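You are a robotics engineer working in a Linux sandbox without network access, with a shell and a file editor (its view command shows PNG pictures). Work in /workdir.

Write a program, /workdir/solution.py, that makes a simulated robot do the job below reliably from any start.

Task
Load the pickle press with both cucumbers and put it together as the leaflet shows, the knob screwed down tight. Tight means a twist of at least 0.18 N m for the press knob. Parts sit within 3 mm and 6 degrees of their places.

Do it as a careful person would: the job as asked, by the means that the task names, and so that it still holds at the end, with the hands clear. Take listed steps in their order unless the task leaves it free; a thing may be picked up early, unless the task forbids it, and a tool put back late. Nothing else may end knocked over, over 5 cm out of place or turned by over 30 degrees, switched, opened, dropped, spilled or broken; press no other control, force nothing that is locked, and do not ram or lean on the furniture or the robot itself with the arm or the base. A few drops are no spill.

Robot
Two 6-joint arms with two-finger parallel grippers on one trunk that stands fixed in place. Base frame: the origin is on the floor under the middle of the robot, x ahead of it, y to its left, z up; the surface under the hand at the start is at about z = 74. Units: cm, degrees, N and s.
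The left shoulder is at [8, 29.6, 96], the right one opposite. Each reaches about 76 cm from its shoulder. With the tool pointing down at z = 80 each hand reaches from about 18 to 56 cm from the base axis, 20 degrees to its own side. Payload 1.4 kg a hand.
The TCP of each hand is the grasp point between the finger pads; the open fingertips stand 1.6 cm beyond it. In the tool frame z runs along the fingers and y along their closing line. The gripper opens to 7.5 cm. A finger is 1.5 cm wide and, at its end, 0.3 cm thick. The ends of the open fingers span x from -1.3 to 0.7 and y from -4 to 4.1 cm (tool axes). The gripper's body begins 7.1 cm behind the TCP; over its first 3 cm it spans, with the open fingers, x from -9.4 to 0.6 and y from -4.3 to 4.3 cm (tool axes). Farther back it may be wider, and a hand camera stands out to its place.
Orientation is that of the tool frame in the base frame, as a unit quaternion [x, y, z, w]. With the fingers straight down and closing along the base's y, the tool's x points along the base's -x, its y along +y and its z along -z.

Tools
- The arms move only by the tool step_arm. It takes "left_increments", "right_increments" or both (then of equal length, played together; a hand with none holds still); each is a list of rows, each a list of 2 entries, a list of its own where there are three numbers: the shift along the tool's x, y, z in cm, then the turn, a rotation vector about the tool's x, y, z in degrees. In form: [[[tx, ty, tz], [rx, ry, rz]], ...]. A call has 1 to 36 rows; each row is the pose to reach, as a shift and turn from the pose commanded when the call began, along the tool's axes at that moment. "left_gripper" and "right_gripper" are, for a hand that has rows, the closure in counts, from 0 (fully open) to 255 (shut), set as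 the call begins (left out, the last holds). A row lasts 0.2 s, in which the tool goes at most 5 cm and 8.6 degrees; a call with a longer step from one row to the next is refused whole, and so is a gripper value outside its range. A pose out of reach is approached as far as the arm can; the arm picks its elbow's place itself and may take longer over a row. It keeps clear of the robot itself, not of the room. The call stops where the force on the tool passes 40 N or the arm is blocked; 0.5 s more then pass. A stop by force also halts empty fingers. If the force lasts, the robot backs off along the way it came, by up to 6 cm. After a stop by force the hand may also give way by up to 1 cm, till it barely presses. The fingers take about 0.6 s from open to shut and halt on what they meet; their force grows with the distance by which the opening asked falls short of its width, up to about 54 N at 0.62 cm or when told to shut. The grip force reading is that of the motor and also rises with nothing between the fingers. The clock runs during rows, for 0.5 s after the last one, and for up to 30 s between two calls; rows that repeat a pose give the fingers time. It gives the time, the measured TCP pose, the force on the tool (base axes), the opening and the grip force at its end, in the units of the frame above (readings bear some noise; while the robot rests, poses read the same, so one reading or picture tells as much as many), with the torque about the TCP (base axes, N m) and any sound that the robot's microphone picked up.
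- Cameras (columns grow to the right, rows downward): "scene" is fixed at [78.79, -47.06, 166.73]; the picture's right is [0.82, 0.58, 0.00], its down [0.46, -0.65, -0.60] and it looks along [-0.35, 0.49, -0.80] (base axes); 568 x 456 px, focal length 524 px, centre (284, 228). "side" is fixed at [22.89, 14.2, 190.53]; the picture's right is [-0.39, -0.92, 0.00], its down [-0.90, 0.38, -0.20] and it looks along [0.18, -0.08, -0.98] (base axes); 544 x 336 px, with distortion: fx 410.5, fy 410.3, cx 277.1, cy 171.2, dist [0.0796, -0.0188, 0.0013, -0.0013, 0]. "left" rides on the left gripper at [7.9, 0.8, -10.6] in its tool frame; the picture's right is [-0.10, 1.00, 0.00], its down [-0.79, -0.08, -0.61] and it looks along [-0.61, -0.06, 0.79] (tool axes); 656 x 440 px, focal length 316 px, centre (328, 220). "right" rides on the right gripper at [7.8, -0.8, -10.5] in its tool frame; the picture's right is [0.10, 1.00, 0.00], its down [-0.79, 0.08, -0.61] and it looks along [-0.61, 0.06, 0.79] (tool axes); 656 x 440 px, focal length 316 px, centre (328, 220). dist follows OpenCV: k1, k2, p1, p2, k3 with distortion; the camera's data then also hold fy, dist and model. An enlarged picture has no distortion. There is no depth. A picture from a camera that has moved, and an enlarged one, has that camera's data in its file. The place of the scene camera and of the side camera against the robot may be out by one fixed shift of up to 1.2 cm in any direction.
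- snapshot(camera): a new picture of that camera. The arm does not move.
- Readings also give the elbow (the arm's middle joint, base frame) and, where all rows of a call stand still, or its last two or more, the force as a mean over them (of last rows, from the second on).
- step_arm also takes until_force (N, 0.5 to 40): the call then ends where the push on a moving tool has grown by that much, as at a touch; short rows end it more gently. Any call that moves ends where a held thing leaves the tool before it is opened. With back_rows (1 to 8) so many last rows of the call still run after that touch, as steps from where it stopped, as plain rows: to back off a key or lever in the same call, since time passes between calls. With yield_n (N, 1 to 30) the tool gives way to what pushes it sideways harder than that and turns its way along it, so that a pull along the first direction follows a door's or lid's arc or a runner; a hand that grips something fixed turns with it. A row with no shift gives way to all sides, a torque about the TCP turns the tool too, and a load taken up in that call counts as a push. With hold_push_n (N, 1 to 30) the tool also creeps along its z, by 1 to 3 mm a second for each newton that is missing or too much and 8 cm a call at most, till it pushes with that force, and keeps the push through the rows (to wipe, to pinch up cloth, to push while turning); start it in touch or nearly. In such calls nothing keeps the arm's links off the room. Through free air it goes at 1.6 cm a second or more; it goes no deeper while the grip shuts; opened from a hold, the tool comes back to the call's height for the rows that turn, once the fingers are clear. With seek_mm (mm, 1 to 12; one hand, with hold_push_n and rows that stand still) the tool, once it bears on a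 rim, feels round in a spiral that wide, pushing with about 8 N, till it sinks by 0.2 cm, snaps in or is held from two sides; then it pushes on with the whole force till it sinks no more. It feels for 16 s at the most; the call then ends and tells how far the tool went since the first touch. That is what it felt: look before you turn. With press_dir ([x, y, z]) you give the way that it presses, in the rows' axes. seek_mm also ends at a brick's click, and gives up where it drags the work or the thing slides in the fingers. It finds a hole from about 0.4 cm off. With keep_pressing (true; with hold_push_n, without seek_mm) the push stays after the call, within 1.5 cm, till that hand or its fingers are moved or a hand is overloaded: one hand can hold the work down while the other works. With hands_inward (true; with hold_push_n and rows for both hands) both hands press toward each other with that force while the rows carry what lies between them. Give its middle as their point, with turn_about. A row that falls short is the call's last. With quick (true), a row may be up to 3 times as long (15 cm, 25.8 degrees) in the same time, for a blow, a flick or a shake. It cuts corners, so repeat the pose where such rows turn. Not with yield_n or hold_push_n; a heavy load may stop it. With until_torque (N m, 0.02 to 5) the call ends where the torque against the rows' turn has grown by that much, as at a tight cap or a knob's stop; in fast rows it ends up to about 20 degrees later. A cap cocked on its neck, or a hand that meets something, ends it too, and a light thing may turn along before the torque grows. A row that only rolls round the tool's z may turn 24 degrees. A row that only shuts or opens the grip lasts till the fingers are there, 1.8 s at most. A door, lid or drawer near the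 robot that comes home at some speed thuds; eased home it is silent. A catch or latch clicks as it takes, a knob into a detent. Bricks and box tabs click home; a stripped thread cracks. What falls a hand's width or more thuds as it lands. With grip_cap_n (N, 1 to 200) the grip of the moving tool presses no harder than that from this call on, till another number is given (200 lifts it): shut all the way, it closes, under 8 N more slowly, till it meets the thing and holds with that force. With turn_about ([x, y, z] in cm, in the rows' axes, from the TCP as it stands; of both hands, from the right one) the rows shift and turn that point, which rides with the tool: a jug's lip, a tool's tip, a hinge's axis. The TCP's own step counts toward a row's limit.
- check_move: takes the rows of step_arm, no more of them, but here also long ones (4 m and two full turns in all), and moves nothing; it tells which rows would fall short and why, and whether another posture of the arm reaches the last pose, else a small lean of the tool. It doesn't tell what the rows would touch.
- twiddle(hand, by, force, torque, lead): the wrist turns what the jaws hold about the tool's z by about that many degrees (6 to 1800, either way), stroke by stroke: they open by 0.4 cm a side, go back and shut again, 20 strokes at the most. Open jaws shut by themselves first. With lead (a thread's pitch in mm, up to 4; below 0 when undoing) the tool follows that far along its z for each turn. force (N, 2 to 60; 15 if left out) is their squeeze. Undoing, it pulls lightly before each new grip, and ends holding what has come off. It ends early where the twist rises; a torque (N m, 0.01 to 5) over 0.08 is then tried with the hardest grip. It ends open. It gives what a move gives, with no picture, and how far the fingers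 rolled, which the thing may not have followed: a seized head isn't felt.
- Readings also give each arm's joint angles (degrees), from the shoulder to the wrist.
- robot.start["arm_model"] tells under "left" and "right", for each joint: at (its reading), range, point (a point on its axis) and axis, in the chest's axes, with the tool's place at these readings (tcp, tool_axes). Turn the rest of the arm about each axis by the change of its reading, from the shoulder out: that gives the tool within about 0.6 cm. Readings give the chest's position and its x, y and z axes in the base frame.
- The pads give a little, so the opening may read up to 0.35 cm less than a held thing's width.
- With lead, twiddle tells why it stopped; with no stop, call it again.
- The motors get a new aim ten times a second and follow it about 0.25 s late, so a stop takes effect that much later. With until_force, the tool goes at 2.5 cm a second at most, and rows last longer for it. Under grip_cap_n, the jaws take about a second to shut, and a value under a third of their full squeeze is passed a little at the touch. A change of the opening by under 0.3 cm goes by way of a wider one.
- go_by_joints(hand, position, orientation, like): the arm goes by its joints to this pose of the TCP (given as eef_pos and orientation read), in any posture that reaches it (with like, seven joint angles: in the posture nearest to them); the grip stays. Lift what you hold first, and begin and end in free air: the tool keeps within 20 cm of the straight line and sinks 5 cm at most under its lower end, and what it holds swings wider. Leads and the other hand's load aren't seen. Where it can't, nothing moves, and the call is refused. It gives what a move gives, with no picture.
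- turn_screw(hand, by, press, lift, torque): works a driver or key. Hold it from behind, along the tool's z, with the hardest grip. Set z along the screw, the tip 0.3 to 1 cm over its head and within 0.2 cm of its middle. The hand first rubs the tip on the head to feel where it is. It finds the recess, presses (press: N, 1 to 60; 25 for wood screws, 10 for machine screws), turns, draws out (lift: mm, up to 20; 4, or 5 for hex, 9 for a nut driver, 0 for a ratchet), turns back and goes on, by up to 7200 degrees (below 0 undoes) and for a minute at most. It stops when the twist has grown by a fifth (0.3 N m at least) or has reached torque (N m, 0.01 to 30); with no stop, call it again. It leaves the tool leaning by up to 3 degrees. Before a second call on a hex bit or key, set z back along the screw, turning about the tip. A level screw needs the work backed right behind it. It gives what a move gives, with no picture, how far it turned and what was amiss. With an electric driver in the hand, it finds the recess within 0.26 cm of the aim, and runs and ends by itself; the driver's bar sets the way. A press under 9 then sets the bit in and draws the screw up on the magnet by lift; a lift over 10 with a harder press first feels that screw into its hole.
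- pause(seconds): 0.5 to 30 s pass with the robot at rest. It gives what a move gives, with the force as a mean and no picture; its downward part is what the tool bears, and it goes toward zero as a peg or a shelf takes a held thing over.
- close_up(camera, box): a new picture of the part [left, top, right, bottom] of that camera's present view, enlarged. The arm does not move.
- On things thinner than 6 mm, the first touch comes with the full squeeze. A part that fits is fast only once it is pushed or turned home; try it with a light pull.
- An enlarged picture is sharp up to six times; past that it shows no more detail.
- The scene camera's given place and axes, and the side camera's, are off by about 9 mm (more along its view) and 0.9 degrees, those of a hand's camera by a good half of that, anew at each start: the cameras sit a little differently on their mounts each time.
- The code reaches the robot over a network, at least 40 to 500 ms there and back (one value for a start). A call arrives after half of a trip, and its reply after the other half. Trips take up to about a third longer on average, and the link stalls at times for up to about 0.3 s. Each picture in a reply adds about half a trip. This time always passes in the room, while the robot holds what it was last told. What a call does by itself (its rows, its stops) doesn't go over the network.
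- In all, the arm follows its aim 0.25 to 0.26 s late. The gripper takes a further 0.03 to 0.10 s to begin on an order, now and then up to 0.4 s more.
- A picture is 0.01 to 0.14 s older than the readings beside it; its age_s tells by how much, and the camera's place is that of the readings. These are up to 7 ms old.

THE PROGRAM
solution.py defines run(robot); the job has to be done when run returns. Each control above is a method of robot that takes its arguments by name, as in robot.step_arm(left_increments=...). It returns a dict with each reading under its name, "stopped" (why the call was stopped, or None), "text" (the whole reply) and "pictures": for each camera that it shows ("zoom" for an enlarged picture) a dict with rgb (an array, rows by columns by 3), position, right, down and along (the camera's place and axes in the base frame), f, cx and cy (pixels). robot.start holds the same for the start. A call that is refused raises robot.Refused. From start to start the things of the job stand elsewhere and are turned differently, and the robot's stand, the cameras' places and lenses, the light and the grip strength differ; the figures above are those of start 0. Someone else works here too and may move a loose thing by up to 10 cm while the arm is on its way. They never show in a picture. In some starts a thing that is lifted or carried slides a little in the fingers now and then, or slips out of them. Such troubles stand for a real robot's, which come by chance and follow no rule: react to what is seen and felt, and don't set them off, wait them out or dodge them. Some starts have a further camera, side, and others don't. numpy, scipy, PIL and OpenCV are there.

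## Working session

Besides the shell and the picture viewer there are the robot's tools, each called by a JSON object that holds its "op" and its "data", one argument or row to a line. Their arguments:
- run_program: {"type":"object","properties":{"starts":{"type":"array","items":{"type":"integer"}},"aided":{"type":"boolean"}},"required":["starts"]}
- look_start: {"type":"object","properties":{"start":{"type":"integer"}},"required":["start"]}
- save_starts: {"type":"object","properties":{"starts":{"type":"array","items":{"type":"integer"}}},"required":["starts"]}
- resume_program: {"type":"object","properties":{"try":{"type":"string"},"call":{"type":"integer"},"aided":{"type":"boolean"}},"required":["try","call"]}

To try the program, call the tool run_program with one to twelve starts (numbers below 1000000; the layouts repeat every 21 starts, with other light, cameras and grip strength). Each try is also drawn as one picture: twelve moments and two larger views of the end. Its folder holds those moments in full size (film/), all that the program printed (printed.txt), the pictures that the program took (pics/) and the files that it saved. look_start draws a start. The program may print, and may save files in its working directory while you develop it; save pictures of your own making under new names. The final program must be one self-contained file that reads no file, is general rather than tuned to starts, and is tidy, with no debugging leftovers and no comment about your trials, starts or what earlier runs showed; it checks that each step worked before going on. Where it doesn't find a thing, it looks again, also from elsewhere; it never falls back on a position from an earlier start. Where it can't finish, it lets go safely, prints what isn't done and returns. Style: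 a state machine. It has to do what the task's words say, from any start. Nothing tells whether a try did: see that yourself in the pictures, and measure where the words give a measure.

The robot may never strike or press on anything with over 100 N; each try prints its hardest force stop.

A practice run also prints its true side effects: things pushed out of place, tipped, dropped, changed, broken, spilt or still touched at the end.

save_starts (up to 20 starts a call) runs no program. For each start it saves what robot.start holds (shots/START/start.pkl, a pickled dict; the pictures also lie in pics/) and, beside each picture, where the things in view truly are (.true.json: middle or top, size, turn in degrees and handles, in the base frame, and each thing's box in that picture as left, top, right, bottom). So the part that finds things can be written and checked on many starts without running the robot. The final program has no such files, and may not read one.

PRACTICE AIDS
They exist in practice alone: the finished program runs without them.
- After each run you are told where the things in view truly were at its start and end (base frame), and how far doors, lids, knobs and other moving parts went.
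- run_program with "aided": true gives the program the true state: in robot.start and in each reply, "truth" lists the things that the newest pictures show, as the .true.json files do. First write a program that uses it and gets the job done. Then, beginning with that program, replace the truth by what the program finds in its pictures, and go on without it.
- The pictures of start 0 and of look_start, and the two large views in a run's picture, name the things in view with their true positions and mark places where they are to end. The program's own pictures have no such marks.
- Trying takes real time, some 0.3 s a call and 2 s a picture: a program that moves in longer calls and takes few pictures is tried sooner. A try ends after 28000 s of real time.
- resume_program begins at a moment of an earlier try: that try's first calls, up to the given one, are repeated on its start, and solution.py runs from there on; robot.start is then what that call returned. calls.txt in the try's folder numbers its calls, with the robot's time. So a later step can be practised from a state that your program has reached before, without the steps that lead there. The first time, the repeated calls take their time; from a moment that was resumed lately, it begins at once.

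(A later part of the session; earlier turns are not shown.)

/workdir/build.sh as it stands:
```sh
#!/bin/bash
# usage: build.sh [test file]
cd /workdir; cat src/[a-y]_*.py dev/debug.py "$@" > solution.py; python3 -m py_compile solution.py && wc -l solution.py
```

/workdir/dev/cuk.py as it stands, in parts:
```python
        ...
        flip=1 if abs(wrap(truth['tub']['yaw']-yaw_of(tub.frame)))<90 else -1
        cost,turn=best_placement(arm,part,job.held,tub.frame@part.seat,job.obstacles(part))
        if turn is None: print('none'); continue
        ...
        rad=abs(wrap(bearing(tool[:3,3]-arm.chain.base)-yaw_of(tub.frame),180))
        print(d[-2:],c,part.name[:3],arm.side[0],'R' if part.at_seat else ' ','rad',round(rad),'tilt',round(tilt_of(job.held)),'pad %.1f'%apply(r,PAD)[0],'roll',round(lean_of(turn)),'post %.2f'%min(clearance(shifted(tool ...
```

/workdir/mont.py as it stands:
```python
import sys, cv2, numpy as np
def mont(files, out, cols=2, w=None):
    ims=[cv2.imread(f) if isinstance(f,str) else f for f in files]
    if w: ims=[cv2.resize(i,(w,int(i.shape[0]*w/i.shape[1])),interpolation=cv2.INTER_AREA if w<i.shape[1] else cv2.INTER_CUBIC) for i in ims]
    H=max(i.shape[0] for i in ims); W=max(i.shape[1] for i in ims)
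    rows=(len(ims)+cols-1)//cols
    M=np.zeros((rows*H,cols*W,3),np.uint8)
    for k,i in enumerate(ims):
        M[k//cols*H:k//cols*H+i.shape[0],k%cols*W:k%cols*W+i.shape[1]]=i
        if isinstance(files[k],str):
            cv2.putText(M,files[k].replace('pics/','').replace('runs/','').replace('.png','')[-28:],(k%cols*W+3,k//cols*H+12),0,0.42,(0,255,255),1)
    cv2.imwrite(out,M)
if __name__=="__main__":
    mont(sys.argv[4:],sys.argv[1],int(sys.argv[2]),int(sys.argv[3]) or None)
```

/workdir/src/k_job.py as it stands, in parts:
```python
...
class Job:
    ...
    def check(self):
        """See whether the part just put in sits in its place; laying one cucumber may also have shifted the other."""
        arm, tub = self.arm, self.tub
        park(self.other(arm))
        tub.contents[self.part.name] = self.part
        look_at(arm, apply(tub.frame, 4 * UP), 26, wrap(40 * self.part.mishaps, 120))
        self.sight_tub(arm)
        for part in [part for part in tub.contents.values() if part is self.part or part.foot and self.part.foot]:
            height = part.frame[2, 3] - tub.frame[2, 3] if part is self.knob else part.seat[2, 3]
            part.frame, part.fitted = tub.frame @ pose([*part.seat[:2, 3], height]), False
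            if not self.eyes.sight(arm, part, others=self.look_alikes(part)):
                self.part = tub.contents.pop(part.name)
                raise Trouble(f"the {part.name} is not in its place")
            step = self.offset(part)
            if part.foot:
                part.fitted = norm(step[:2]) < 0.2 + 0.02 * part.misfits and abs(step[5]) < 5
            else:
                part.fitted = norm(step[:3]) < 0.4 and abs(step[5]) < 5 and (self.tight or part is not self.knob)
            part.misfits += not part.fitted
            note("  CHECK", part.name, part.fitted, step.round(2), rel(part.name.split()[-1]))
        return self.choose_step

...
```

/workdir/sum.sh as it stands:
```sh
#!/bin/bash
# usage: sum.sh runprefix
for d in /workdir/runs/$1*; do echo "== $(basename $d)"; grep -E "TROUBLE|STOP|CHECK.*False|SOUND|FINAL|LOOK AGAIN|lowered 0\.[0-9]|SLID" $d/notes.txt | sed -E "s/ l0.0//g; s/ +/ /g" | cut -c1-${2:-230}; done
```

```bash
cd /workdir && sed -i 's/job.obstacles(part)/job.obstacles(part,True)/; s/mine(ck\[0\],sgn))$/mine(ck[0],sgn),"chk",re.search(r"(True|False) \\[(.*?)\\]",ck[0])[2].split()[:2])/' dev/cuk.py; ./py dev/cuk.py runs/034_start* | sed -E "s/post [0-9.-]+ rim [0-9.-]+ \[[^]]*\] //; s/'//g" | cut -c1-200 | head -70
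```

```text
42 74 fir l   rad 16 tilt 14 pad 3.4 roll 0 est [0.03 3.14 2.17] ([-0.1, 3.01], 7) ([-0.18, 3.41], 11) ([-0.18, 3.41], 11) chk [-0.13, 0.26]
42 99 fir l R rad 17 tilt 11 pad 2.5 roll 0 est [0.08 3.21 1.95] ([0.11, 3.2], 12) ([0.11, 3.2], 11) ([0.11, 3.2], 11) chk [0.12, 0.03]
42 172 sec l   rad 26 tilt 9 pad 2.5 roll 0 est [ 0.03 -3.26  2.  ] ([0.08, -3.3], 11) ([0.08, -3.3], 11) ([0.08, -3.3], 11) chk [0.12, -0.13]
43 93 fir l   rad 38 tilt 13 pad 3.7 roll 0 est [0.1  3.25 1.82] ([0.23, 3.29], 15) ([0.24, 3.39], 11) ([0.24, 3.39], 11) chk [0.22, 0.13]
43 121 fir l R rad 38 tilt 15 pad 3.3 roll 0 est [-0.02  3.12  1.73] ([0.02, 3.11], 9) ([0.01, 3.01], 11) ([0.01, 3.01], 11) chk [-0.01, -0.2]
43 152 sec l   rad 30 tilt 26 pad 5.7 roll 0 est [ 0.06 -3.13  2.06] ([0.18, -3.12], 11) ([0.28, -3.13], 11) ([0.28, -3.13], 11) chk [0.23, 0.01]
43 179 sec l R rad 32 tilt 9 pad 2.6 roll 0 est [ 0.07 -3.17  1.99] ([0.18, -3.22], 11) ([0.18, -3.22], 11) ([0.18, -3.22], 11) chk [0.14, -0.02]
44 71 fir l   rad 15 tilt 14 pad 3.6 roll 0 est [-0.03  3.21  1.77] ([0.12, 3.1], 9) ([0.21, 2.99], 11) ([0.21, 2.99], 11) chk [0.21, -0.17]
44 96 fir l R rad 15 tilt 12 pad 2.9 roll 0 est [0.08 3.2  1.84] ([0.03, 3.31], 11) ([0.03, 3.31], 11) ([0.03, 3.31], 11) chk [0.09, 0.15]
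none
44 166 sec l   rad 27 tilt 36 pad -4.4 roll 3 est [-0.05 -3.17  1.91] ([0.08, -3.21], 36) ([0.08, -3.21], 34) ([0.08, -3.21], 34) chk [0.07, 0.04]
45 90 fir l   rad 53 tilt 27 pad -5.8 roll 0 est [-0.06  3.17  1.99] ([-0.13, 3.11], 12) ([-0.13, 3.11], 11) ([-0.13, 3.11], 11) chk [-0.18, -0.09]
45 141 sec l   rad 60 tilt 21 pad -4.8 roll 3 est [-0.06 -3.12  2.25] ([-0.26, -3.17], 27) ([-0.33, -3.38], 34) ([-0.33, -3.38], 34) chk [-0.24, -0.18]
45 169 sec l R rad 62 tilt 14 pad -3.1 roll 0 est [-0.05 -3.19  1.82] ([-0.16, -3.15], 34) ([-0.16, -3.15], 34) ([-0.16, -3.15], 34) chk [-0.12, 0.]
46 95 fir l   rad 43 tilt 8 pad 2.2 roll 0 est [0.07 3.23 2.62] ([-0.05, 3.32], 14) ([-0.04, 3.42], 9) ([-0.04, 3.42], 9) chk [0.03, 0.24]
46 125 fir l R rad 42 tilt 11 pad 2.7 roll 0 est [0.12 3.24 1.81] ([-0.06, 3.22], 10) ([0.03, 3.11], 11) ([0.03, 3.11], 11) chk [0.01, -0.05]
46 212 sec l   rad 43 tilt 36 pad -4.4 roll 3 est [-0.04 -3.18  2.2 ] ([0.45, -3.37], 19) ([0.44, -3.46], 11) ([0.44, -3.46], 11) chk [0.52, -0.31]
46 241 sec l R rad 34 tilt 11 pad 2.7 roll 0 est [ 0.16 -3.16  1.95] ([0.16, -3.23], 9) ([0.17, -3.14], 11) ([0.17, -3.14], 11) chk [0.18, 0.01]
47 76 fir l   rad 34 tilt 8 pad 2.5 roll 0 est [-0.03  3.23  2.04] ([-0.25, 3.26], 13) ([-0.25, 3.26], 11) ([-0.25, 3.26], 11) chk [-0.28, 0.02]
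47 100 fir l R rad 33 tilt 9 pad 3.2 roll 0 est [0.06 3.22 1.8 ] ([0.16, 3.22], 11) ([0.16, 3.22], 11) ([0.16, 3.22], 11) chk [0.11, 0.03]
47 133 sec l   rad 40 tilt 26 pad 5.7 roll 0 est [-0.02 -3.22  1.93] ([-0.6, -3.28], 11) ([-0.51, -3.32], 11) ([-0.51, -3.32], 11) chk [-0.49, -0.16]
47 166 sec l R rad 42 tilt 14 pad 3.4 roll 0 est [ 0.06 -3.19  1.89] ([-0.06, -3.26], 10) ([0.03, -3.29], 11) ([0.03, -3.29], 11) chk [-0.02, -0.16]
48 72 fir l   rad 13 tilt 9 pad 2.8 roll 0 est [0.02 3.18 1.89] ([0.02, 3.11], 11) ([0.02, 3.11], 11) ([0.02, 3.11], 11) chk [-0.06, -0.16]
48 103 sec l   rad 20 tilt 26 pad 5.6 roll 3 est [ 0.03 -3.15  2.27] ([-0.11, -3.0], 6) ([-0.12, -3.2], 14) ([-0.12, -3.2], 14) chk [-0.15, -0.07]
49 92 fir l   rad 28 tilt 26 pad 5.7 roll 0 est [0.04 3.2  1.93] ([0.22, 3.09], 12) ([0.22, 3.09], 11) ([0.22, 3.09], 11) chk [0.27, -0.09]
49 116 fir l R rad 29 tilt 14 pad 3.3 roll 0 est [-0.01  3.18  1.79] ([-0.06, 3.22], 12) ([-0.15, 3.33], 11) ([-0.15, 3.33], 11) chk [-0.08, 0.06]
49 149 sec l   rad 27 tilt 27 pad -5.0 roll 7 est [ 0.05 -3.02  2.36] ([0.18, -3.04], 5) ([0.17, -3.14], 11) ([0.17, -3.14], 11) chk [0.17, 0.06]
50 77 fir l   rad 1 tilt 9 pad 2.8 roll 0 est [0.2  3.16 2.06] ([0.03, 3.2], 11) ([0.03, 3.2], 11) ([0.03, 3.2], 11) chk [0.07, -0.]
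50 109 sec l   rad 10 tilt 12 pad 3.1 roll 0 est [ 0.02 -3.18  2.08] ([0.17, -3.15], 15) ([0.17, -3.15], 11) ([0.17, -3.15], 11) chk [0.17, 0.08]
51 99 fir l   rad 71 tilt 27 pad 5.8 roll 0 est [0.02 3.42 2.26] ([0.18, 3.51], 13) ([0.18, 3.51], 11) ([0.18, 3.51], 11) chk [0.2, 0.25]
51 124 fir l R rad 76 tilt 11 pad 2.6 roll 0 est [0.05 3.22 1.91] ([0.19, 3.21], 11) ([0.19, 3.21], 11) ([0.19, 3.21], 11) chk [0.11, -0.04]
51 155 sec l   rad 87 tilt 32 pad -4.8 roll 3 est [ 0.02 -3.13  2.01] ([0.11, -3.1], 12) ([0.11, -3.1], 11) ([0.11, -3.1], 11) chk [0.1, 0.07]
52 93 fir l   rad 43 tilt 14 pad 3.4 roll 0 est [0.1  3.24 2.22] ([0.09, 3.21], 11) ([0.09, 3.21], 11) ([0.09, 3.21], 11) chk [0.09, -0.02]
52 125 sec l   rad 35 tilt 26 pad 5.6 roll 3 est [ 0.04 -3.05  2.11] ([0.11, -3.2], 8) ([0.11, -3.2], 11) ([0.11, -3.2], 11) chk [0.11, -0.06]
53 121 fir l   rad 45 tilt 37 pad -4.2 roll 3 est [-0.06  3.09  1.9 ] ([-0.15, 2.91], 6) ([-0.14, 3.11], 14) ([-0.14, 3.11], 14) chk [-0.12, -0.08]
53 153 sec l   rad 31 tilt 26 pad 5.5 roll 0 est [ 0.11 -3.11  2.28] ([0.14, -3.11], 11) ([0.13, -3.21], 11) ([0.13, -3.21], 11) chk [0.18, 0.04]
```

```bash
cd /workdir && sed -i 's/< 0.2 + 0.02 \* part.misfits/< 0.18 + 0.02 * part.misfits/' src/k_job.py && ./build.sh; df -h . | tail -1; du -sh runs
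```

```text
2304 solution.py
/dev/vda        252G  5.9G   76G   8% /
4.4G	runs
```

{"op": "run_program", "data": {
  "starts": [53,54,55,56,57,58,59,60,61,63,64,65],
  "aided": true
}}

```text
start 53: the program ran to its end; ended at 941 s after 458 calls; force stops 0; side effects: none; picture: runs/035_start53/film.png
truly, at the start (base frame, cm): pickle tub middle [60.4, -5.3, 79.0], turned -94.0 degrees; cucumber middle [57.0, 33.1, 75.7], turned -4.0 degrees; cucumber middle [55.5, 27.5, 75.7], turned -4.0 degrees; press plate middle [55.4, 17.4, 75.8], turned -4.0 degrees; press sleeve middle [37.6, -31.2, 75.4], turned -174.0 degrees; press lid middle [59.5, -25.1, 75.5], turned 0.0 degrees; press knob middle [44.4, -11.3, 75.6], turned 69.0 degrees; oak tray middle [59.5, -29.7, 74.6], turned -90.0 degrees; cucumber tray middle [55.8, 23.4, 74.6], turned -94.0 degrees
truly, at the end (base frame, cm): pickle tub middle [31.4, -0.2, 79.0], turned -99.0 degrees; cucumber middle [34.6, -0.6, 75.7], turned -99.0 degrees; cucumber middle [28.4, 0.3, 75.7], turned -100.0 degrees; press plate middle [31.3, -0.1, 78.3], turned -99.0 degrees; press sleeve middle [31.4, -0.1, 81.1], turned -126.0 degrees; press lid middle [31.5, -0.1, 80.5], turned 81.0 degrees; press knob middle [31.4, -0.2, 84.2], turned 61.0 degrees; oak tray middle [59.5, -29.7, 74.6], turned -90.0 degrees; cucumber tray middle [55.8, 23.4, 74.6], turned -94.0 degrees
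done: the press is loaded and screwed tight

start 54: the program ran to its end; ended at 1047 s after 494 calls; force stops 0; side effects: none; picture: runs/035_start54/film.png
truly, at the start (base frame, cm): pickle tub middle [41.3, 20.4, 79.0], turned -1.0 degrees; cucumber middle [48.9, 53.1, 75.7], turned -11.0 degrees; cucumber middle [46.6, 47.8, 75.7], turned -11.0 degrees; press plate middle [45.2, 37.8, 75.8], turned -11.0 degrees; press sleeve middle [53.6, 7.9, 75.4], turned 104.0 degrees; press lid middle [49.5, -5.1, 75.5], turned 0.0 degrees; press knob middle [46.2, -31.1, 75.6], turned 177.0 degrees; cucumber tray middle [46.3, 43.7, 74.6], turned -101.0 degrees; pickle press leaflet middle [71.8, 14.0, 87.3], turned -88.0 degrees; oak tray middle [49.5, -9.7, 74.6], turned -90.0 degrees
truly, at the end (base frame, cm): pickle tub middle [36.7, 22.1, 79.0], turned -5.0 degrees; cucumber middle [36.6, 18.9, 75.7], turned -5.0 degrees; cucumber middle [37.0, 25.4, 75.7], turned -5.0 degrees; press plate middle [36.7, 22.2, 78.3], turned -5.0 degrees; press sleeve middle [36.7, 22.2, 81.1], turned 115.0 degrees; press lid middle [36.8, 22.2, 80.5], turned -5.0 degrees; press knob middle [36.7, 22.1, 84.2], turned -118.0 degrees; cucumber tray middle [46.3, 43.7, 74.6], turned -101.0 degrees
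done: the press is loaded and screwed tight

start 55: the program ran to its end; ended at 956 s after 452 calls; force stops 0; side effects: none; picture: runs/035_start55/film.png
truly, at the start (base frame, cm): pickle tub middle [43.9, 17.7, 79.0], turned -8.0 degrees; cucumber middle [50.1, 50.9, 75.7], turned 0.0 degrees; cucumber middle [48.9, 45.2, 75.7], turned 0.0 degrees; press plate middle [49.5, 35.2, 75.8], turned 0.0 degrees; press sleeve middle [50.7, -15.4, 75.8], turned 79.0 degrees; press lid middle [49.0, -2.5, 75.5], turned -2.0 degrees; press knob middle [50.7, -24.9, 75.6], turned -13.0 degrees; oak tray middle [48.9, -7.1, 74.6], turned -92.0 degrees; cucumber tray middle [49.5, 41.2, 74.6], turned -90.0 degrees; pickle press leaflet middle [73.8, 14.4, 87.3], turned -89.0 degrees
truly, at the end (base frame, cm): pickle tub middle [44.1, 18.1, 79.0], turned -9.0 degrees; cucumber middle [43.6, 14.9, 75.7], turned -10.0 degrees; cucumber middle [44.7, 21.3, 75.7], turned -9.0 degrees; press plate middle [44.0, 18.1, 78.3], turned -10.0 degrees; press sleeve middle [44.0, 18.1, 81.1], turned 146.0 degrees; press lid middle [44.0, 18.1, 80.5], turned -9.0 degrees; press knob middle [44.1, 18.1, 84.2], turned 56.0 degrees; cucumber tray middle [49.5, 41.2, 74.6], turned -90.0 degrees
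done: the press is loaded and screwed tight

start 56: the program ran to its end; ended at 1276 s after 512 calls; force stops 0; side effects: none; picture: runs/035_start56/film.png
truly, at the start (base frame, cm): pickle tub middle [54.2, 5.8, 79.0], turned -96.0 degrees; cucumber middle [54.2, 42.1, 75.7], turned 14.0 degrees; cucumber middle [54.4, 36.3, 75.7], turned 14.0 degrees; press plate middle [57.5, 26.7, 75.8], turned 14.0 degrees; press sleeve middle [54.8, -37.9, 75.4], turned 76.0 degrees; press lid middle [56.5, -19.5, 75.5], turned 84.0 degrees; press knob middle [74.6, -37.8, 75.6], turned -11.0 degrees; cucumber tray middle [56.0, 32.6, 74.6], turned -76.0 degrees
truly, at the end (base frame, cm): pickle tub middle [31.5, 2.2, 79.0], turned -107.0 degrees; cucumber middle [34.6, 1.4, 75.7], turned -107.0 degrees; cucumber middle [28.4, 3.1, 75.7], turned -107.0 degrees; press plate middle [31.5, 2.3, 78.3], turned -107.0 degrees; press sleeve middle [31.5, 2.3, 81.1], turned 130.0 degrees; press lid middle [31.6, 2.3, 80.5], turned 73.0 degrees; press knob middle [31.5, 2.2, 84.2], turned -1.0 degrees; cucumber tray middle [56.0, 32.6, 74.6], turned -75.0 degrees
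done: the press is loaded and screwed tight

start 57: the program ran to its end; ended at 1149 s after 508 calls; force stops 0; side effects: none; picture: runs/035_start57/film.png
truly, at the start (base frame, cm): pickle tub middle [56.0, 5.4, 79.0], turned -100.0 degrees; cucumber middle [57.3, 41.0, 75.7], turned 4.0 degrees; cucumber middle [56.5, 35.2, 75.7], turned 4.0 degrees; press plate middle [57.7, 25.2, 75.8], turned 4.0 degrees; press sleeve middle [53.8, -29.9, 75.8], turned 58.0 degrees; press lid middle [59.5, -15.1, 75.5], turned 0.0 degrees; press knob middle [37.0, -12.5, 75.6], turned -154.0 degrees; oak tray middle [59.5, -19.7, 74.6], turned -90.0 degrees; cucumber tray middle [57.3, 31.2, 74.6], turned -86.0 degrees
truly, at the end (base frame, cm): pickle tub middle [30.5, 5.5, 79.0], turned -101.0 degrees; cucumber middle [33.5, 4.8, 75.7], turned -101.0 degrees; cucumber middle [27.3, 6.1, 75.7], turned -101.0 degrees; press plate middle [30.4, 5.5, 78.3], turned -101.0 degrees; press sleeve middle [30.5, 5.4, 81.1], turned 109.0 degrees; press lid middle [30.5, 5.4, 80.5], turned 79.0 degrees; press knob middle [30.5, 5.5, 84.2], turned -146.0 degrees; cucumber tray middle [57.3, 31.2, 74.6], turned -86.0 degrees
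trouble: the knob is not where it was
done: the press is loaded and screwed tight

start 58: the program ran to its end; ended at 1223 s after 538 calls; force stops 0; side effects: none; picture: runs/035_start58/film.png
truly, at the start (base frame, cm): pickle tub middle [54.0, 5.2, 79.0], turned -85.0 degrees; cucumber middle [52.7, 41.7, 75.7], turned -3.0 degrees; cucumber middle [51.3, 36.0, 75.7], turned -3.0 degrees; press plate middle [51.4, 26.0, 75.8], turned -3.0 degrees; press sleeve middle [40.9, -32.9, 75.4], turned -40.0 degrees; press lid middle [54.5, -15.1, 75.5], turned 0.0 degrees; press knob middle [53.7, -40.8, 75.6], turned -78.0 degrees; oak tray middle [54.5, -19.7, 74.6], turned -90.0 degrees; cucumber tray middle [51.7, 32.0, 74.6], turned -93.0 degrees
truly, at the end (base frame, cm): pickle tub middle [30.7, 2.9, 79.0], turned -101.0 degrees; cucumber middle [27.5, 3.7, 75.7], turned -101.0 degrees; cucumber middle [34.0, 2.2, 75.7], turned -101.0 degrees; press plate middle [30.8, 2.9, 78.3], turned -101.0 degrees; press sleeve middle [30.8, 2.9, 81.1], turned -13.0 degrees; press lid middle [30.8, 2.9, 80.5], turned 79.0 degrees; press knob middle [30.8, 2.9, 84.2], turned -71.0 degrees; cucumber tray middle [51.7, 32.0, 74.6], turned -93.0 degrees; oak tray middle [54.5, -19.7, 74.6], turned -90.0 degrees
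trouble: it slipped out of the right hand
trouble: it slipped out of the right hand
done: the press is loaded and screwed tight

start 59: the program ran to its end; ended at 885 s after 465 calls; force stops 0; side effects: none; picture: runs/035_start59/film.png
truly, at the start (base frame, cm): pickle tub middle [56.3, 0.1, 79.0], turned -179.0 degrees; cucumber middle [54.7, 37.6, 75.7], turned 0.0 degrees; cucumber middle [53.5, 31.9, 75.7], turned 0.0 degrees; press plate middle [54.1, 21.8, 75.8], turned 0.0 degrees; press sleeve middle [55.4, -31.6, 75.8], turned 23.0 degrees; press lid middle [54.5, -20.1, 75.5], turned 0.0 degrees; press knob middle [38.5, -14.1, 75.6], turned -178.0 degrees; oak tray middle [54.5, -24.7, 74.6], turned -90.0 degrees; cucumber tray middle [54.1, 27.8, 74.6], turned -90.0 degrees
truly, at the end (base frame, cm): pickle tub middle [32.0, 0.0, 79.0], turned 180.0 degrees; cucumber middle [32.1, -3.3, 75.7], turned 0.0 degrees; cucumber middle [32.0, 3.2, 75.7], turned -1.0 degrees; press plate middle [32.0, 0.0, 78.3], turned 0.0 degrees; press sleeve middle [32.0, 0.0, 81.1], turned 122.0 degrees; press lid middle [32.0, 0.0, 80.5], turned 0.0 degrees; press knob middle [32.0, 0.0, 84.2], turned -174.0 degrees; cucumber tray middle [54.1, 27.8, 74.6], turned -90.0 degrees; oak tray middle [54.5, -24.7, 74.6], turned -90.0 degrees
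trouble: the sleeve is not where it was
done: the press is loaded and screwed tight

start 60: the program ran to its end; ended at 1045 s after 516 calls; force stops 0; side effects: none; picture: runs/035_start60/film.png
truly, at the start (base frame, cm): pickle tub middle [54.7, 11.5, 79.0], turned 4.0 degrees; cucumber middle [51.6, 45.0, 75.7], turned 0.0 degrees; cucumber middle [50.3, 39.3, 75.7], turned 0.0 degrees; press plate middle [50.9, 29.3, 75.8], turned 0.0 degrees; press sleeve middle [34.9, -10.1, 75.4], turned 179.0 degrees; press lid middle [54.5, -10.1, 75.5], turned 0.0 degrees; press knob middle [67.2, -30.7, 75.6], turned -22.0 degrees; cucumber tray middle [50.9, 35.3, 74.6], turned -90.0 degrees
truly, at the end (base frame, cm): pickle tub middle [31.5, 1.7, 79.0], turned 1.0 degrees; cucumber middle [31.6, -1.6, 75.7], turned 0.0 degrees; cucumber middle [31.5, 4.8, 75.7], turned 1.0 degrees; press plate middle [31.5, 1.7, 78.3], turned 1.0 degrees; press sleeve middle [31.5, 1.7, 81.1], turned -90.0 degrees; press lid middle [31.5, 1.6, 80.5], turned 1.0 degrees; press knob middle [31.5, 1.7, 84.2], turned 3.0 degrees; cucumber tray middle [50.9, 35.3, 74.6], turned -91.0 degrees
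trouble: it slipped out of the right hand
done: the press is loaded and screwed tight

start 61: the program ran to its end; ended at 963 s after 475 calls; force stops 0; side effects: none; picture: runs/035_start61/film.png
truly, at the start (base frame, cm): pickle tub middle [53.9, 10.8, 79.0], turned -86.0 degrees; cucumber middle [54.5, 45.9, 75.7], turned -3.0 degrees; cucumber middle [52.9, 40.3, 75.7], turned -3.0 degrees; press plate middle [53.0, 30.2, 75.8], turned -3.0 degrees; press sleeve middle [40.8, 17.1, 75.4], turned 15.0 degrees; press lid middle [53.3, -10.3, 75.5], turned 3.0 degrees; press knob middle [53.2, -34.0, 75.6], turned 135.0 degrees; cucumber tray middle [53.3, 36.2, 74.6], turned -93.0 degrees; oak tray middle [53.6, -14.9, 74.6], turned -87.0 degrees
truly, at the end (base frame, cm): pickle tub middle [31.6, 1.4, 79.0], turned -94.0 degrees; cucumber middle [28.6, 1.7, 75.7], turned -93.0 degrees; cucumber middle [34.8, 1.1, 75.7], turned -93.0 degrees; press plate middle [31.6, 1.5, 78.3], turned -94.0 degrees; press sleeve middle [31.7, 1.5, 81.1], turned -20.0 degrees; press lid middle [31.7, 1.5, 80.5], turned 86.0 degrees; press knob middle [31.6, 1.4, 84.2], turned 179.0 degrees; cucumber tray middle [53.3, 35.9, 74.6], turned -93.0 degrees
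done: the press is loaded and screwed tight

start 63: the program ran to its end; ended at 917 s after 454 calls; force stops 0; side effects: none; picture: runs/035_start63/film.png
truly, at the start (base frame, cm): pickle tub middle [38.6, 17.5, 79.0], turned -178.0 degrees; cucumber middle [53.3, 56.6, 75.7], turned -7.0 degrees; cucumber middle [51.4, 51.1, 75.7], turned -7.0 degrees; press plate middle [50.8, 41.1, 75.8], turned -7.0 degrees; press sleeve middle [40.8, -20.5, 75.4], turned -26.0 degrees; press lid middle [54.5, -0.1, 75.5], turned 0.0 degrees; press knob middle [58.2, -26.1, 75.6], turned 114.0 degrees; oak tray middle [54.5, -4.7, 74.6], turned -90.0 degrees; cucumber tray middle [51.5, 47.0, 74.6], turned -97.0 degrees
truly, at the end (base frame, cm): pickle tub middle [38.9, 17.7, 79.0], turned 179.0 degrees; cucumber middle [38.8, 14.4, 75.7], turned -1.0 degrees; cucumber middle [38.9, 20.8, 75.7], turned 0.0 degrees; press plate middle [38.8, 17.7, 78.3], turned -1.0 degrees; press sleeve middle [38.8, 17.8, 81.1], turned 8.0 degrees; press lid middle [38.8, 17.7, 80.5], turned -1.0 degrees; press knob middle [38.9, 17.7, 84.2], turned -125.0 degrees; cucumber tray middle [51.5, 47.0, 74.6], turned -97.0 degrees
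done: the press is loaded and screwed tight

start 64: the program ran to its end; ended at 1025 s after 519 calls; force stops 0; side effects: none; picture: runs/035_start64/film.png
truly, at the start (base frame, cm): pickle tub middle [53.4, 2.3, 79.0], turned 94.0 degrees; cucumber middle [53.6, 37.9, 75.7], turned -3.0 degrees; cucumber middle [52.2, 32.2, 75.7], turned -3.0 degrees; press plate middle [52.3, 22.2, 75.8], turned -3.0 degrees; press sleeve middle [35.6, -31.3, 75.4], turned -157.0 degrees; press lid middle [53.7, -20.1, 75.5], turned -1.0 degrees; press knob middle [44.2, -32.4, 76.0], turned -76.0 degrees; oak tray middle [53.6, -24.7, 74.6], turned -91.0 degrees; cucumber tray middle [52.6, 28.2, 74.6], turned -93.0 degrees
truly, at the end (base frame, cm): pickle tub middle [32.4, 1.2, 79.0], turned 89.0 degrees; cucumber middle [29.2, 1.4, 75.7], turned -92.0 degrees; cucumber middle [35.5, 1.2, 75.7], turned -91.0 degrees; press plate middle [32.4, 1.2, 78.3], turned -91.0 degrees; press sleeve middle [32.4, 1.1, 81.1], turned -111.0 degrees; press lid middle [32.4, 1.1, 80.5], turned 89.0 degrees; press knob middle [32.4, 1.2, 84.2], turned -63.0 degrees; cucumber tray middle [52.6, 28.2, 74.6], turned -93.0 degrees; oak tray middle [53.6, -24.7, 74.6], turned -91.0 degrees
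trouble: it slipped out of the left hand
done: the press is loaded and screwed tight

start 65: the program ran to its end; ended at 1037 s after 518 calls; force stops 0; side effects: none; picture: runs/035_start65/film.png
truly, at the start (base frame, cm): pickle tub middle [46.3, 19.4, 79.0], turned 4.0 degrees; cucumber middle [53.9, 53.6, 75.7], turned -13.0 degrees; cucumber middle [51.4, 48.3, 75.7], turned -13.0 degrees; press plate middle [49.7, 38.4, 75.8], turned -13.0 degrees; press sleeve middle [67.8, -20.0, 75.4], turned 2.0 degrees; press lid middle [51.5, -5.6, 75.5], turned 0.0 degrees; press knob middle [48.8, -27.2, 75.6], turned 110.0 degrees; cucumber tray middle [51.0, 44.3, 74.6], turned -103.0 degrees; oak tray middle [51.5, -10.2, 74.6], turned -90.0 degrees
truly, at the end (base frame, cm): pickle tub middle [46.3, 19.7, 79.0], turned 4.0 degrees; cucumber middle [46.4, 16.5, 75.7], turned 3.0 degrees; cucumber middle [46.1, 22.8, 75.7], turned 5.0 degrees; press plate middle [46.3, 19.7, 78.3], turned 4.0 degrees; press sleeve middle [46.3, 19.8, 81.1], turned 147.0 degrees; press lid middle [46.3, 19.7, 80.5], turned 4.0 degrees; press knob middle [46.3, 19.7, 84.2], turned -121.0 degrees; cucumber tray middle [51.0, 44.3, 74.6], turned -103.0 degrees
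trouble: it slipped out of the left hand
done: the press is loaded and screwed tight
```

```bash
cd /workdir; ./sum.sh 035 150 | grep -v "FINAL\|CHECK.*cucumber" | head -100; grep -h FINAL runs/035*/notes.txt | sed -E "s/ l0.0//g; s/ +/ /g" | awk -F"'\\\\] \\\\['" '{print $5}'; for d in runs/035_*; do echo $d $(grep -c "CHECK.*False" $d/notes.txt) $(grep -B3 "s errors" $d/notes.txt | grep "learn" | head -1 | cut -c1-90) $(grep twists $d/notes.txt | tail -1 | grep -o "twists \[[^]]*\]" | awk '{print $(NF-3),$(NF-2),$(NF-1),$NF}'); done
```

```text
== 035_start53
40 108s SLID [ 0.53 -0.08 0.87 -0.14 0.7 -1.67]
163 343s SLID [-0.01 -0. 0.01 0.57 -0.02 1.76]
282 558s lowered 0.3 [-0.03 0.09 9.91] y-128.7 l0.7 ['[-0.4 0.09 10. ] y-69.0 t1'] [([32.4, -1.4, 79.0], -92.0, 0, 74.0)]
== 035_start54
268 544s SLID [ 0.26 -0.13 -0.2 -0.04 -0.32 0.26]
326 664s lowered 0.3 [0.1 0.1 9.61] y-165.6 l0.3 ['[0. 0. 9.6] y16.0 t0'] [([36.0, 22.1, 79.0], -2.0, 0, 74.0)]
== 035_start55
== 035_start56
304 746s lowered 0.3 [0.02 0.07 6.55] y0.1 l0.1 ['[ 0.02 -0.2 6.5 ] y180.0 t1'] [([32.5, 0.1, 79.0], -97.0, 0, 74.0)]
== 035_start57
307 685s TROUBLE the knob is not where it was
312 695s LOOK AGAIN knob [([24.2, -9.7, 75.6], -97.0, 0, 74.0)]
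== 035_start58
183 437s SLID [-0.04 -0.01 0.53 0.12 -0.45 -1.49]
248 570s STOP stopped in row 9 (right hand): the held thing left the tool; the commanded pose is now the measured one []
250 573s TROUBLE it slipped out of the right hand
253 578s LOOK AGAIN lid [([54.8, -15.3, 75.5], 1.0, 0, 74.4)]
266 603s STOP stopped in row 7 (right hand): the held thing left the tool; the commanded pose is now the measured one []
268 605s TROUBLE it slipped out of the right hand
273 615s LOOK AGAIN lid [([54.7, -15.3, 75.5], 2.0, 0, 74.4)]
== 035_start59
126 259s SLID [ 0.01 0.02 0.26 0.08 -3.35 0.04]
190 368s TROUBLE the sleeve is not where it was
195 375s LOOK AGAIN sleeve [([49.1, -31.8, 75.8], 44.0, 0, 74.4)]
== 035_start60
257 520s STOP stopped in row 9 (right hand): the held thing left the tool; the commanded pose is now the measured one []
259 522s TROUBLE it slipped out of the right hand
262 526s LOOK AGAIN lid [([54.5, -9.9, 75.6], -5.0, 1, 74.4)]
277 548s SLID [-0.01 0.01 0.04 -1.75 -0.31 -3.52]
== 035_start61
255 509s SLID [-0.03 0.04 0.02 0.37 0.07 2.51]
== 035_start63
106 229s SLID [ 0.23 -0.08 0.34 0.19 -4.16 -0.89]
158 321s SLID [-0.02 -0.03 0.08 0.22 -0.07 3.38]
160 326s SLID [ 0.03 0. 0.03 0.77 -0.08 5.83]
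== 035_start64
44 111s SLID [ 0.13 0.02 0.62 -0.18 -0.92 0.01]
162 340s STOP stopped in row 6 (left hand): the held thing left the tool; the commanded pose is now the measured one []
164 341s TROUBLE it slipped out of the left hand
169 349s LOOK AGAIN second cucumber [([28.3, 0.4, 75.7], -87.0, 9, 74.2), ([35.0, 0.7, 75.7], -85.0, 11, 74.1)]
233 473s SLID [ 0.01 0. 0.49 0.25 -0.58 1.38]
304 594s SLID [-0.05 0.02 0.01 -0.52 0.23 -3.11]
== 035_start65
68 159s STOP stopped in row 9 (left hand): the held thing left the tool; the commanded pose is now the measured one []
70 161s TROUBLE it slipped out of the left hand
73 165s LOOK AGAIN first cucumber [([53.9, 53.6, 75.7], -13.0, 11, 74.1), ([53.1, 48.4, 75.7], -13.0, 7, 74.3)]
126 264s SLID [ 0.05 -0.04 0.38 -0.01 2.18 0.11]
278 539s SLID [ 0.08 -0.01 -0.03 -2.09 0.09 -3.51]
287 561s SLID [ 0.28 -0.03 0.58 -0.82 -1.63 -1.48]
321 617s SLID [-0.28 -0.01 0.29 0.38 -1.71 0.53]
342 663s SLID [-0.03 0.01 0.34 -0.26 -0.98 2.48]
[-0.11 3.22 1.7 ] y-0.0 t11', '[-0.02 -3.04 1.7 ] y-1.0 t11']
[ 0.18 -3.2 1.7 ] y-0.0 t11', '[0.01 3.31 1.7 ] y-0.0 t11']
[ 0.01 -3.24 1.7 ] y-1.0 t11', '[0.09 3.25 1.7 ] y0.0 t11']
[-0.14 3.2 1.7 ] y0.0 t11', '[ 0.05 -3.23 1.7 ] y0.0 t11']
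[0.11 3.08 1.7 ] y0.0 t11', '[ 0.02 -3.26 1.7 ] y0.0 t11']
[-0.17 -3.29 1.7 ] y0.0 t11', '[0.06 3.37 1.7 ] y0.0 t11']
[-0.1 3.3 1.7] y-180.0 t11', '[ 0. -3.2 1.7] y179.0 t11']
[ 0.04 -3.3 1.7 ] y-1.0 t11', '[0.05 3.1 1.7 ] y0.0 t11']
[-0.09 -3.01 1.7 ] y1.0 t11', '[0.08 3.21 1.7 ] y1.0 t11']
[0.04 3.3 1.7 ] y180.0 t11', '[ 0.05 -3.1 1.7 ] y-179.0 t11']
[0.14 3.2 1.7 ] y179.0 t11', '[ 0.05 -3.1 1.7 ] y-180.0 t11']
[-0.12 -3.2 1.7 ] y-1.0 t11', '[0.02 3.11 1.7 ] y1.0 t11']
runs/035_start53 0 75 171s learn right tub [-0.06 -0.01 0.08 -0.04 -0.04 0.07] [0.02 0.02 0.03 0.13 0.11 0.12 0.18 0.27 0.42]
runs/035_start54 2 60 146s learn right tub [-0.03 0.04 -0.12 0.21 -0.09 -0.15] [0.03 0.03 0.03 0.08 0.17 0.15 0.22 0.32 0.41]
runs/035_start55 0 57 141s learn right tub [ 0.01 0.07 -0.09 0.17 -0.06 0.06] [0.03 0.03 0.03 0.08 0.16 0.19 0.24 0.31 0.47]
runs/035_start56 2 78 212s learn right tub [ 0.02 -0.04 0.02 0.1 -0.27 -0.08] [0.02 0.03 0.03 0.09 0.11 0.13 0.18 0.31 0.38]
runs/035_start57 1 76 196s learn right tub [ 0. 0.04 -0.02 0.18 -0.17 -0.02] [0.02 0.03 0.03 0.1 0.12 0.12 0.18 0.29 0.44]
runs/035_start58 1 77 201s learn right tub [-0.08 -0.07 -0.03 -0.1 -0.05 -0.08] [0.02 0.02 0.03 0.14 0.1 0.22 0.24 0.31 0.43]
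runs/035_start59 0 79 166s learn right tub [-0.03 0.03 -0.06 0.52 -0.07 0.08] [0.03 0.02 0.04 0.12 0.16 0.17 0.22 0.32 0.42]
runs/035_start60 1 77 175s learn right tub [ 0.01 -0. -0.02 0.37 0. 0.04] [0.02 0.02 0.03 0.11 0.15 0.19 0.27 0.3 0.48]
runs/035_start61 1 76 174s learn right tub [-0.1 -0.04 0.01 -0.2 0.17 0.04] [0.02 0.02 0.03 0.13 0.1 0.17 0.19 0.28 0.47]
runs/035_start63 0 59 134s learn right tub [-0.03 -0.1 -0. -0.01 0.16 0.01] [0.02 0.02 0.03 0.08 0.11 0.16 0.19 0.28 0.38]
runs/035_start64 1 80 177s learn right tub [-0.05 -0.17 0.03 -0.25 -0.01 -0.11] [0.02 0.02 0.03 0.13 0.1 0.2 0.25 0.33 0.49]
runs/035_start65 1 56 128s learn right tub [ 0.02 -0.07 -0.03 0.13 0.02 0.02] [0.02 0.02 0.03 0.09 0.1 0.12 0.2 0.28 0.43]
```

```bash
cd /workdir && grep -n -B14 -A12 "TROUBLE" runs/035_start57/notes.txt | sed -E "s/ l0.0//g; s/ +/ /g" | cut -c1-170; grep -B8 "STOP" runs/035_start64/notes.txt | sed -E "s/ l0.0//g; s/ +/ /g" | cut -c1-170
```

```text
323-292 649s in hand [ 0.02 -0.08 0.03 -0.18 0.3 -0.06] truth [([37.4, -12.5, 89.6], -154.0, 0, 88.0)]
324-292 649s STATE deliver knob right
325-292 649s STATE set_down knob right
326-294 655s fit held knob [24.25 -9.12 75.78] y23.5 l1.5 m0.90 v0.70 [0.03 0.06 0.04 0.59 0.54 0.66]
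327-294 655s in hand [-0.04 -0.02 -0.06 -0.8 0.9 0.35] truth [([24.3, -9.6, 77.5], -97.0, 0, 75.8)]
328-295 658s set down [-0.23 -0.38 -0.01]
329-295 658s before release [24.17 -9.18 73.99] y23.5 l0.8 [([24.2, -9.7, 75.7], -97.0, 1, 74.0)] tub [([30.3, 5.5, 79.0], -100.0, 0, 74.0)]
330-297 661s opened ['[16.03 -3.37 0. ] y3.0 t0'] tub [([30.3, 5.5, 79.0], -100.0, 0, 74.0)]
331-300 667s STATE choose_step knob right
332-300 667s STATE approach knob right
333-300 667s plan left tilt 30 [1.1 0. 2.7] [31.2 25.6 74. ] y23.5
334-304 682s fit knob [24.12 -9.33 73.92] y23.8 l0.4 m0.68 v1.00 [0.02 0.06 0.04 0.42 0.34 0.59]
335-304 682s sight knob [24.12 -9.33 73.92] y23.8 truth [([24.2, -9.7, 75.6], -97.0, 0, 74.0)]
336-306 685s fit knob [24.15 -9.34 73.95] y23.9 l0.4 m0.40 v1.00 [0.02 0.07 0.03 0.73 0.47 1.49]
337:307 685s TROUBLE the knob is not where it was
338-307 685s STATE recover knob left
339-312 695s STATE look_again knob left
340-312 695s LOOK AGAIN knob [([24.2, -9.7, 75.6], -97.0, 0, 74.0)]
341-315 699s fit knob [24.11 -9.07 74.1 ] y23.5 l1.2 m0.97 v1.00 [0.04 0.06 0.06 1.41 1.13 0.52]
342-315 699s sight knob [24.11 -9.07 74.1 ] y23.5 truth [([24.2, -9.7, 75.6], -97.0, 0, 74.0)]
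343-315 699s STATE choose_step knob left
344-315 699s STATE approach knob left
345-315 699s plan left tilt 0 [0. 0. 3.] [31.2 25.6 74. ] y23.5
346-318 706s fit knob [24.12 -9.17 74.04] y23.5 l0.1 m0.99 v1.00 [0.02 0.02 0.04 0.44 0.45 0.37]
347-318 706s sight knob [24.12 -9.17 74.04] y23.5 truth [([24.2, -9.7, 75.6], -97.0, 0, 74.0)]
348-320 709s fit knob [24.2 -9.16 74.01] y23.5 l0.1 m0.99 v1.00 [0.02 0.02 0.03 0.4 0.4 0.38]
349-320 709s sight knob [24.2 -9.16 74.01] y23.5 truth [([24.2, -9.7, 75.6], -97.0, 0, 74.0)]
158 330s fit held second cucumber [53.75 38.25 88.59] y-2.0 l0.7 m0.99 v0.54 [0.26 0.04 0.17 1.5 0.99 0.44]
158 330s in hand [ 0.21 -0.11 -0.19 0. -0.22 0.74] truth [([53.5, 38.2, 88.7], -2.0, 11, 87.1), ([35.0, 0.7, 75.7], -85.0, 11, 74.1)]
158 330s STATE deliver second cucumber left
158 330s STATE load second cucumber left
160 337s fit tub [32.07 0.52 74.02] y-86.2 l0.2 m0.92 v0.30 [0.05 0.08 0.08 0.2 0.24 0.39]
160 337s sight tub [32.07 0.52 74.02] y-86.2 truth [([31.9, 0.4, 79.0], 94.0, 0, 74.0)]
161 337s fit held second cucumber [28.92 0.39 86.26] y-85.4 l0.5 m0.99 v0.54 [0.03 0.26 0.17 0.99 1.5 0.44]
161 337s in hand [-0.06 -0.24 -0.16 -0.29 -0.05 0.68] truth [([28.7, 0.4, 86.4], -85.0, 12, 84.8), ([35.0, 0.7, 75.7], -85.0, 11, 74.1)]
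162 340s STOP stopped in row 6 (left hand): the held thing left the tool; the commanded pose is now the measured one []
```

```bash
cd /workdir && ./py mont.py tmp/o.png 2 600 runs/035_start57/v0304* runs/035_start57/v0306*
```

```text
(no output)
```

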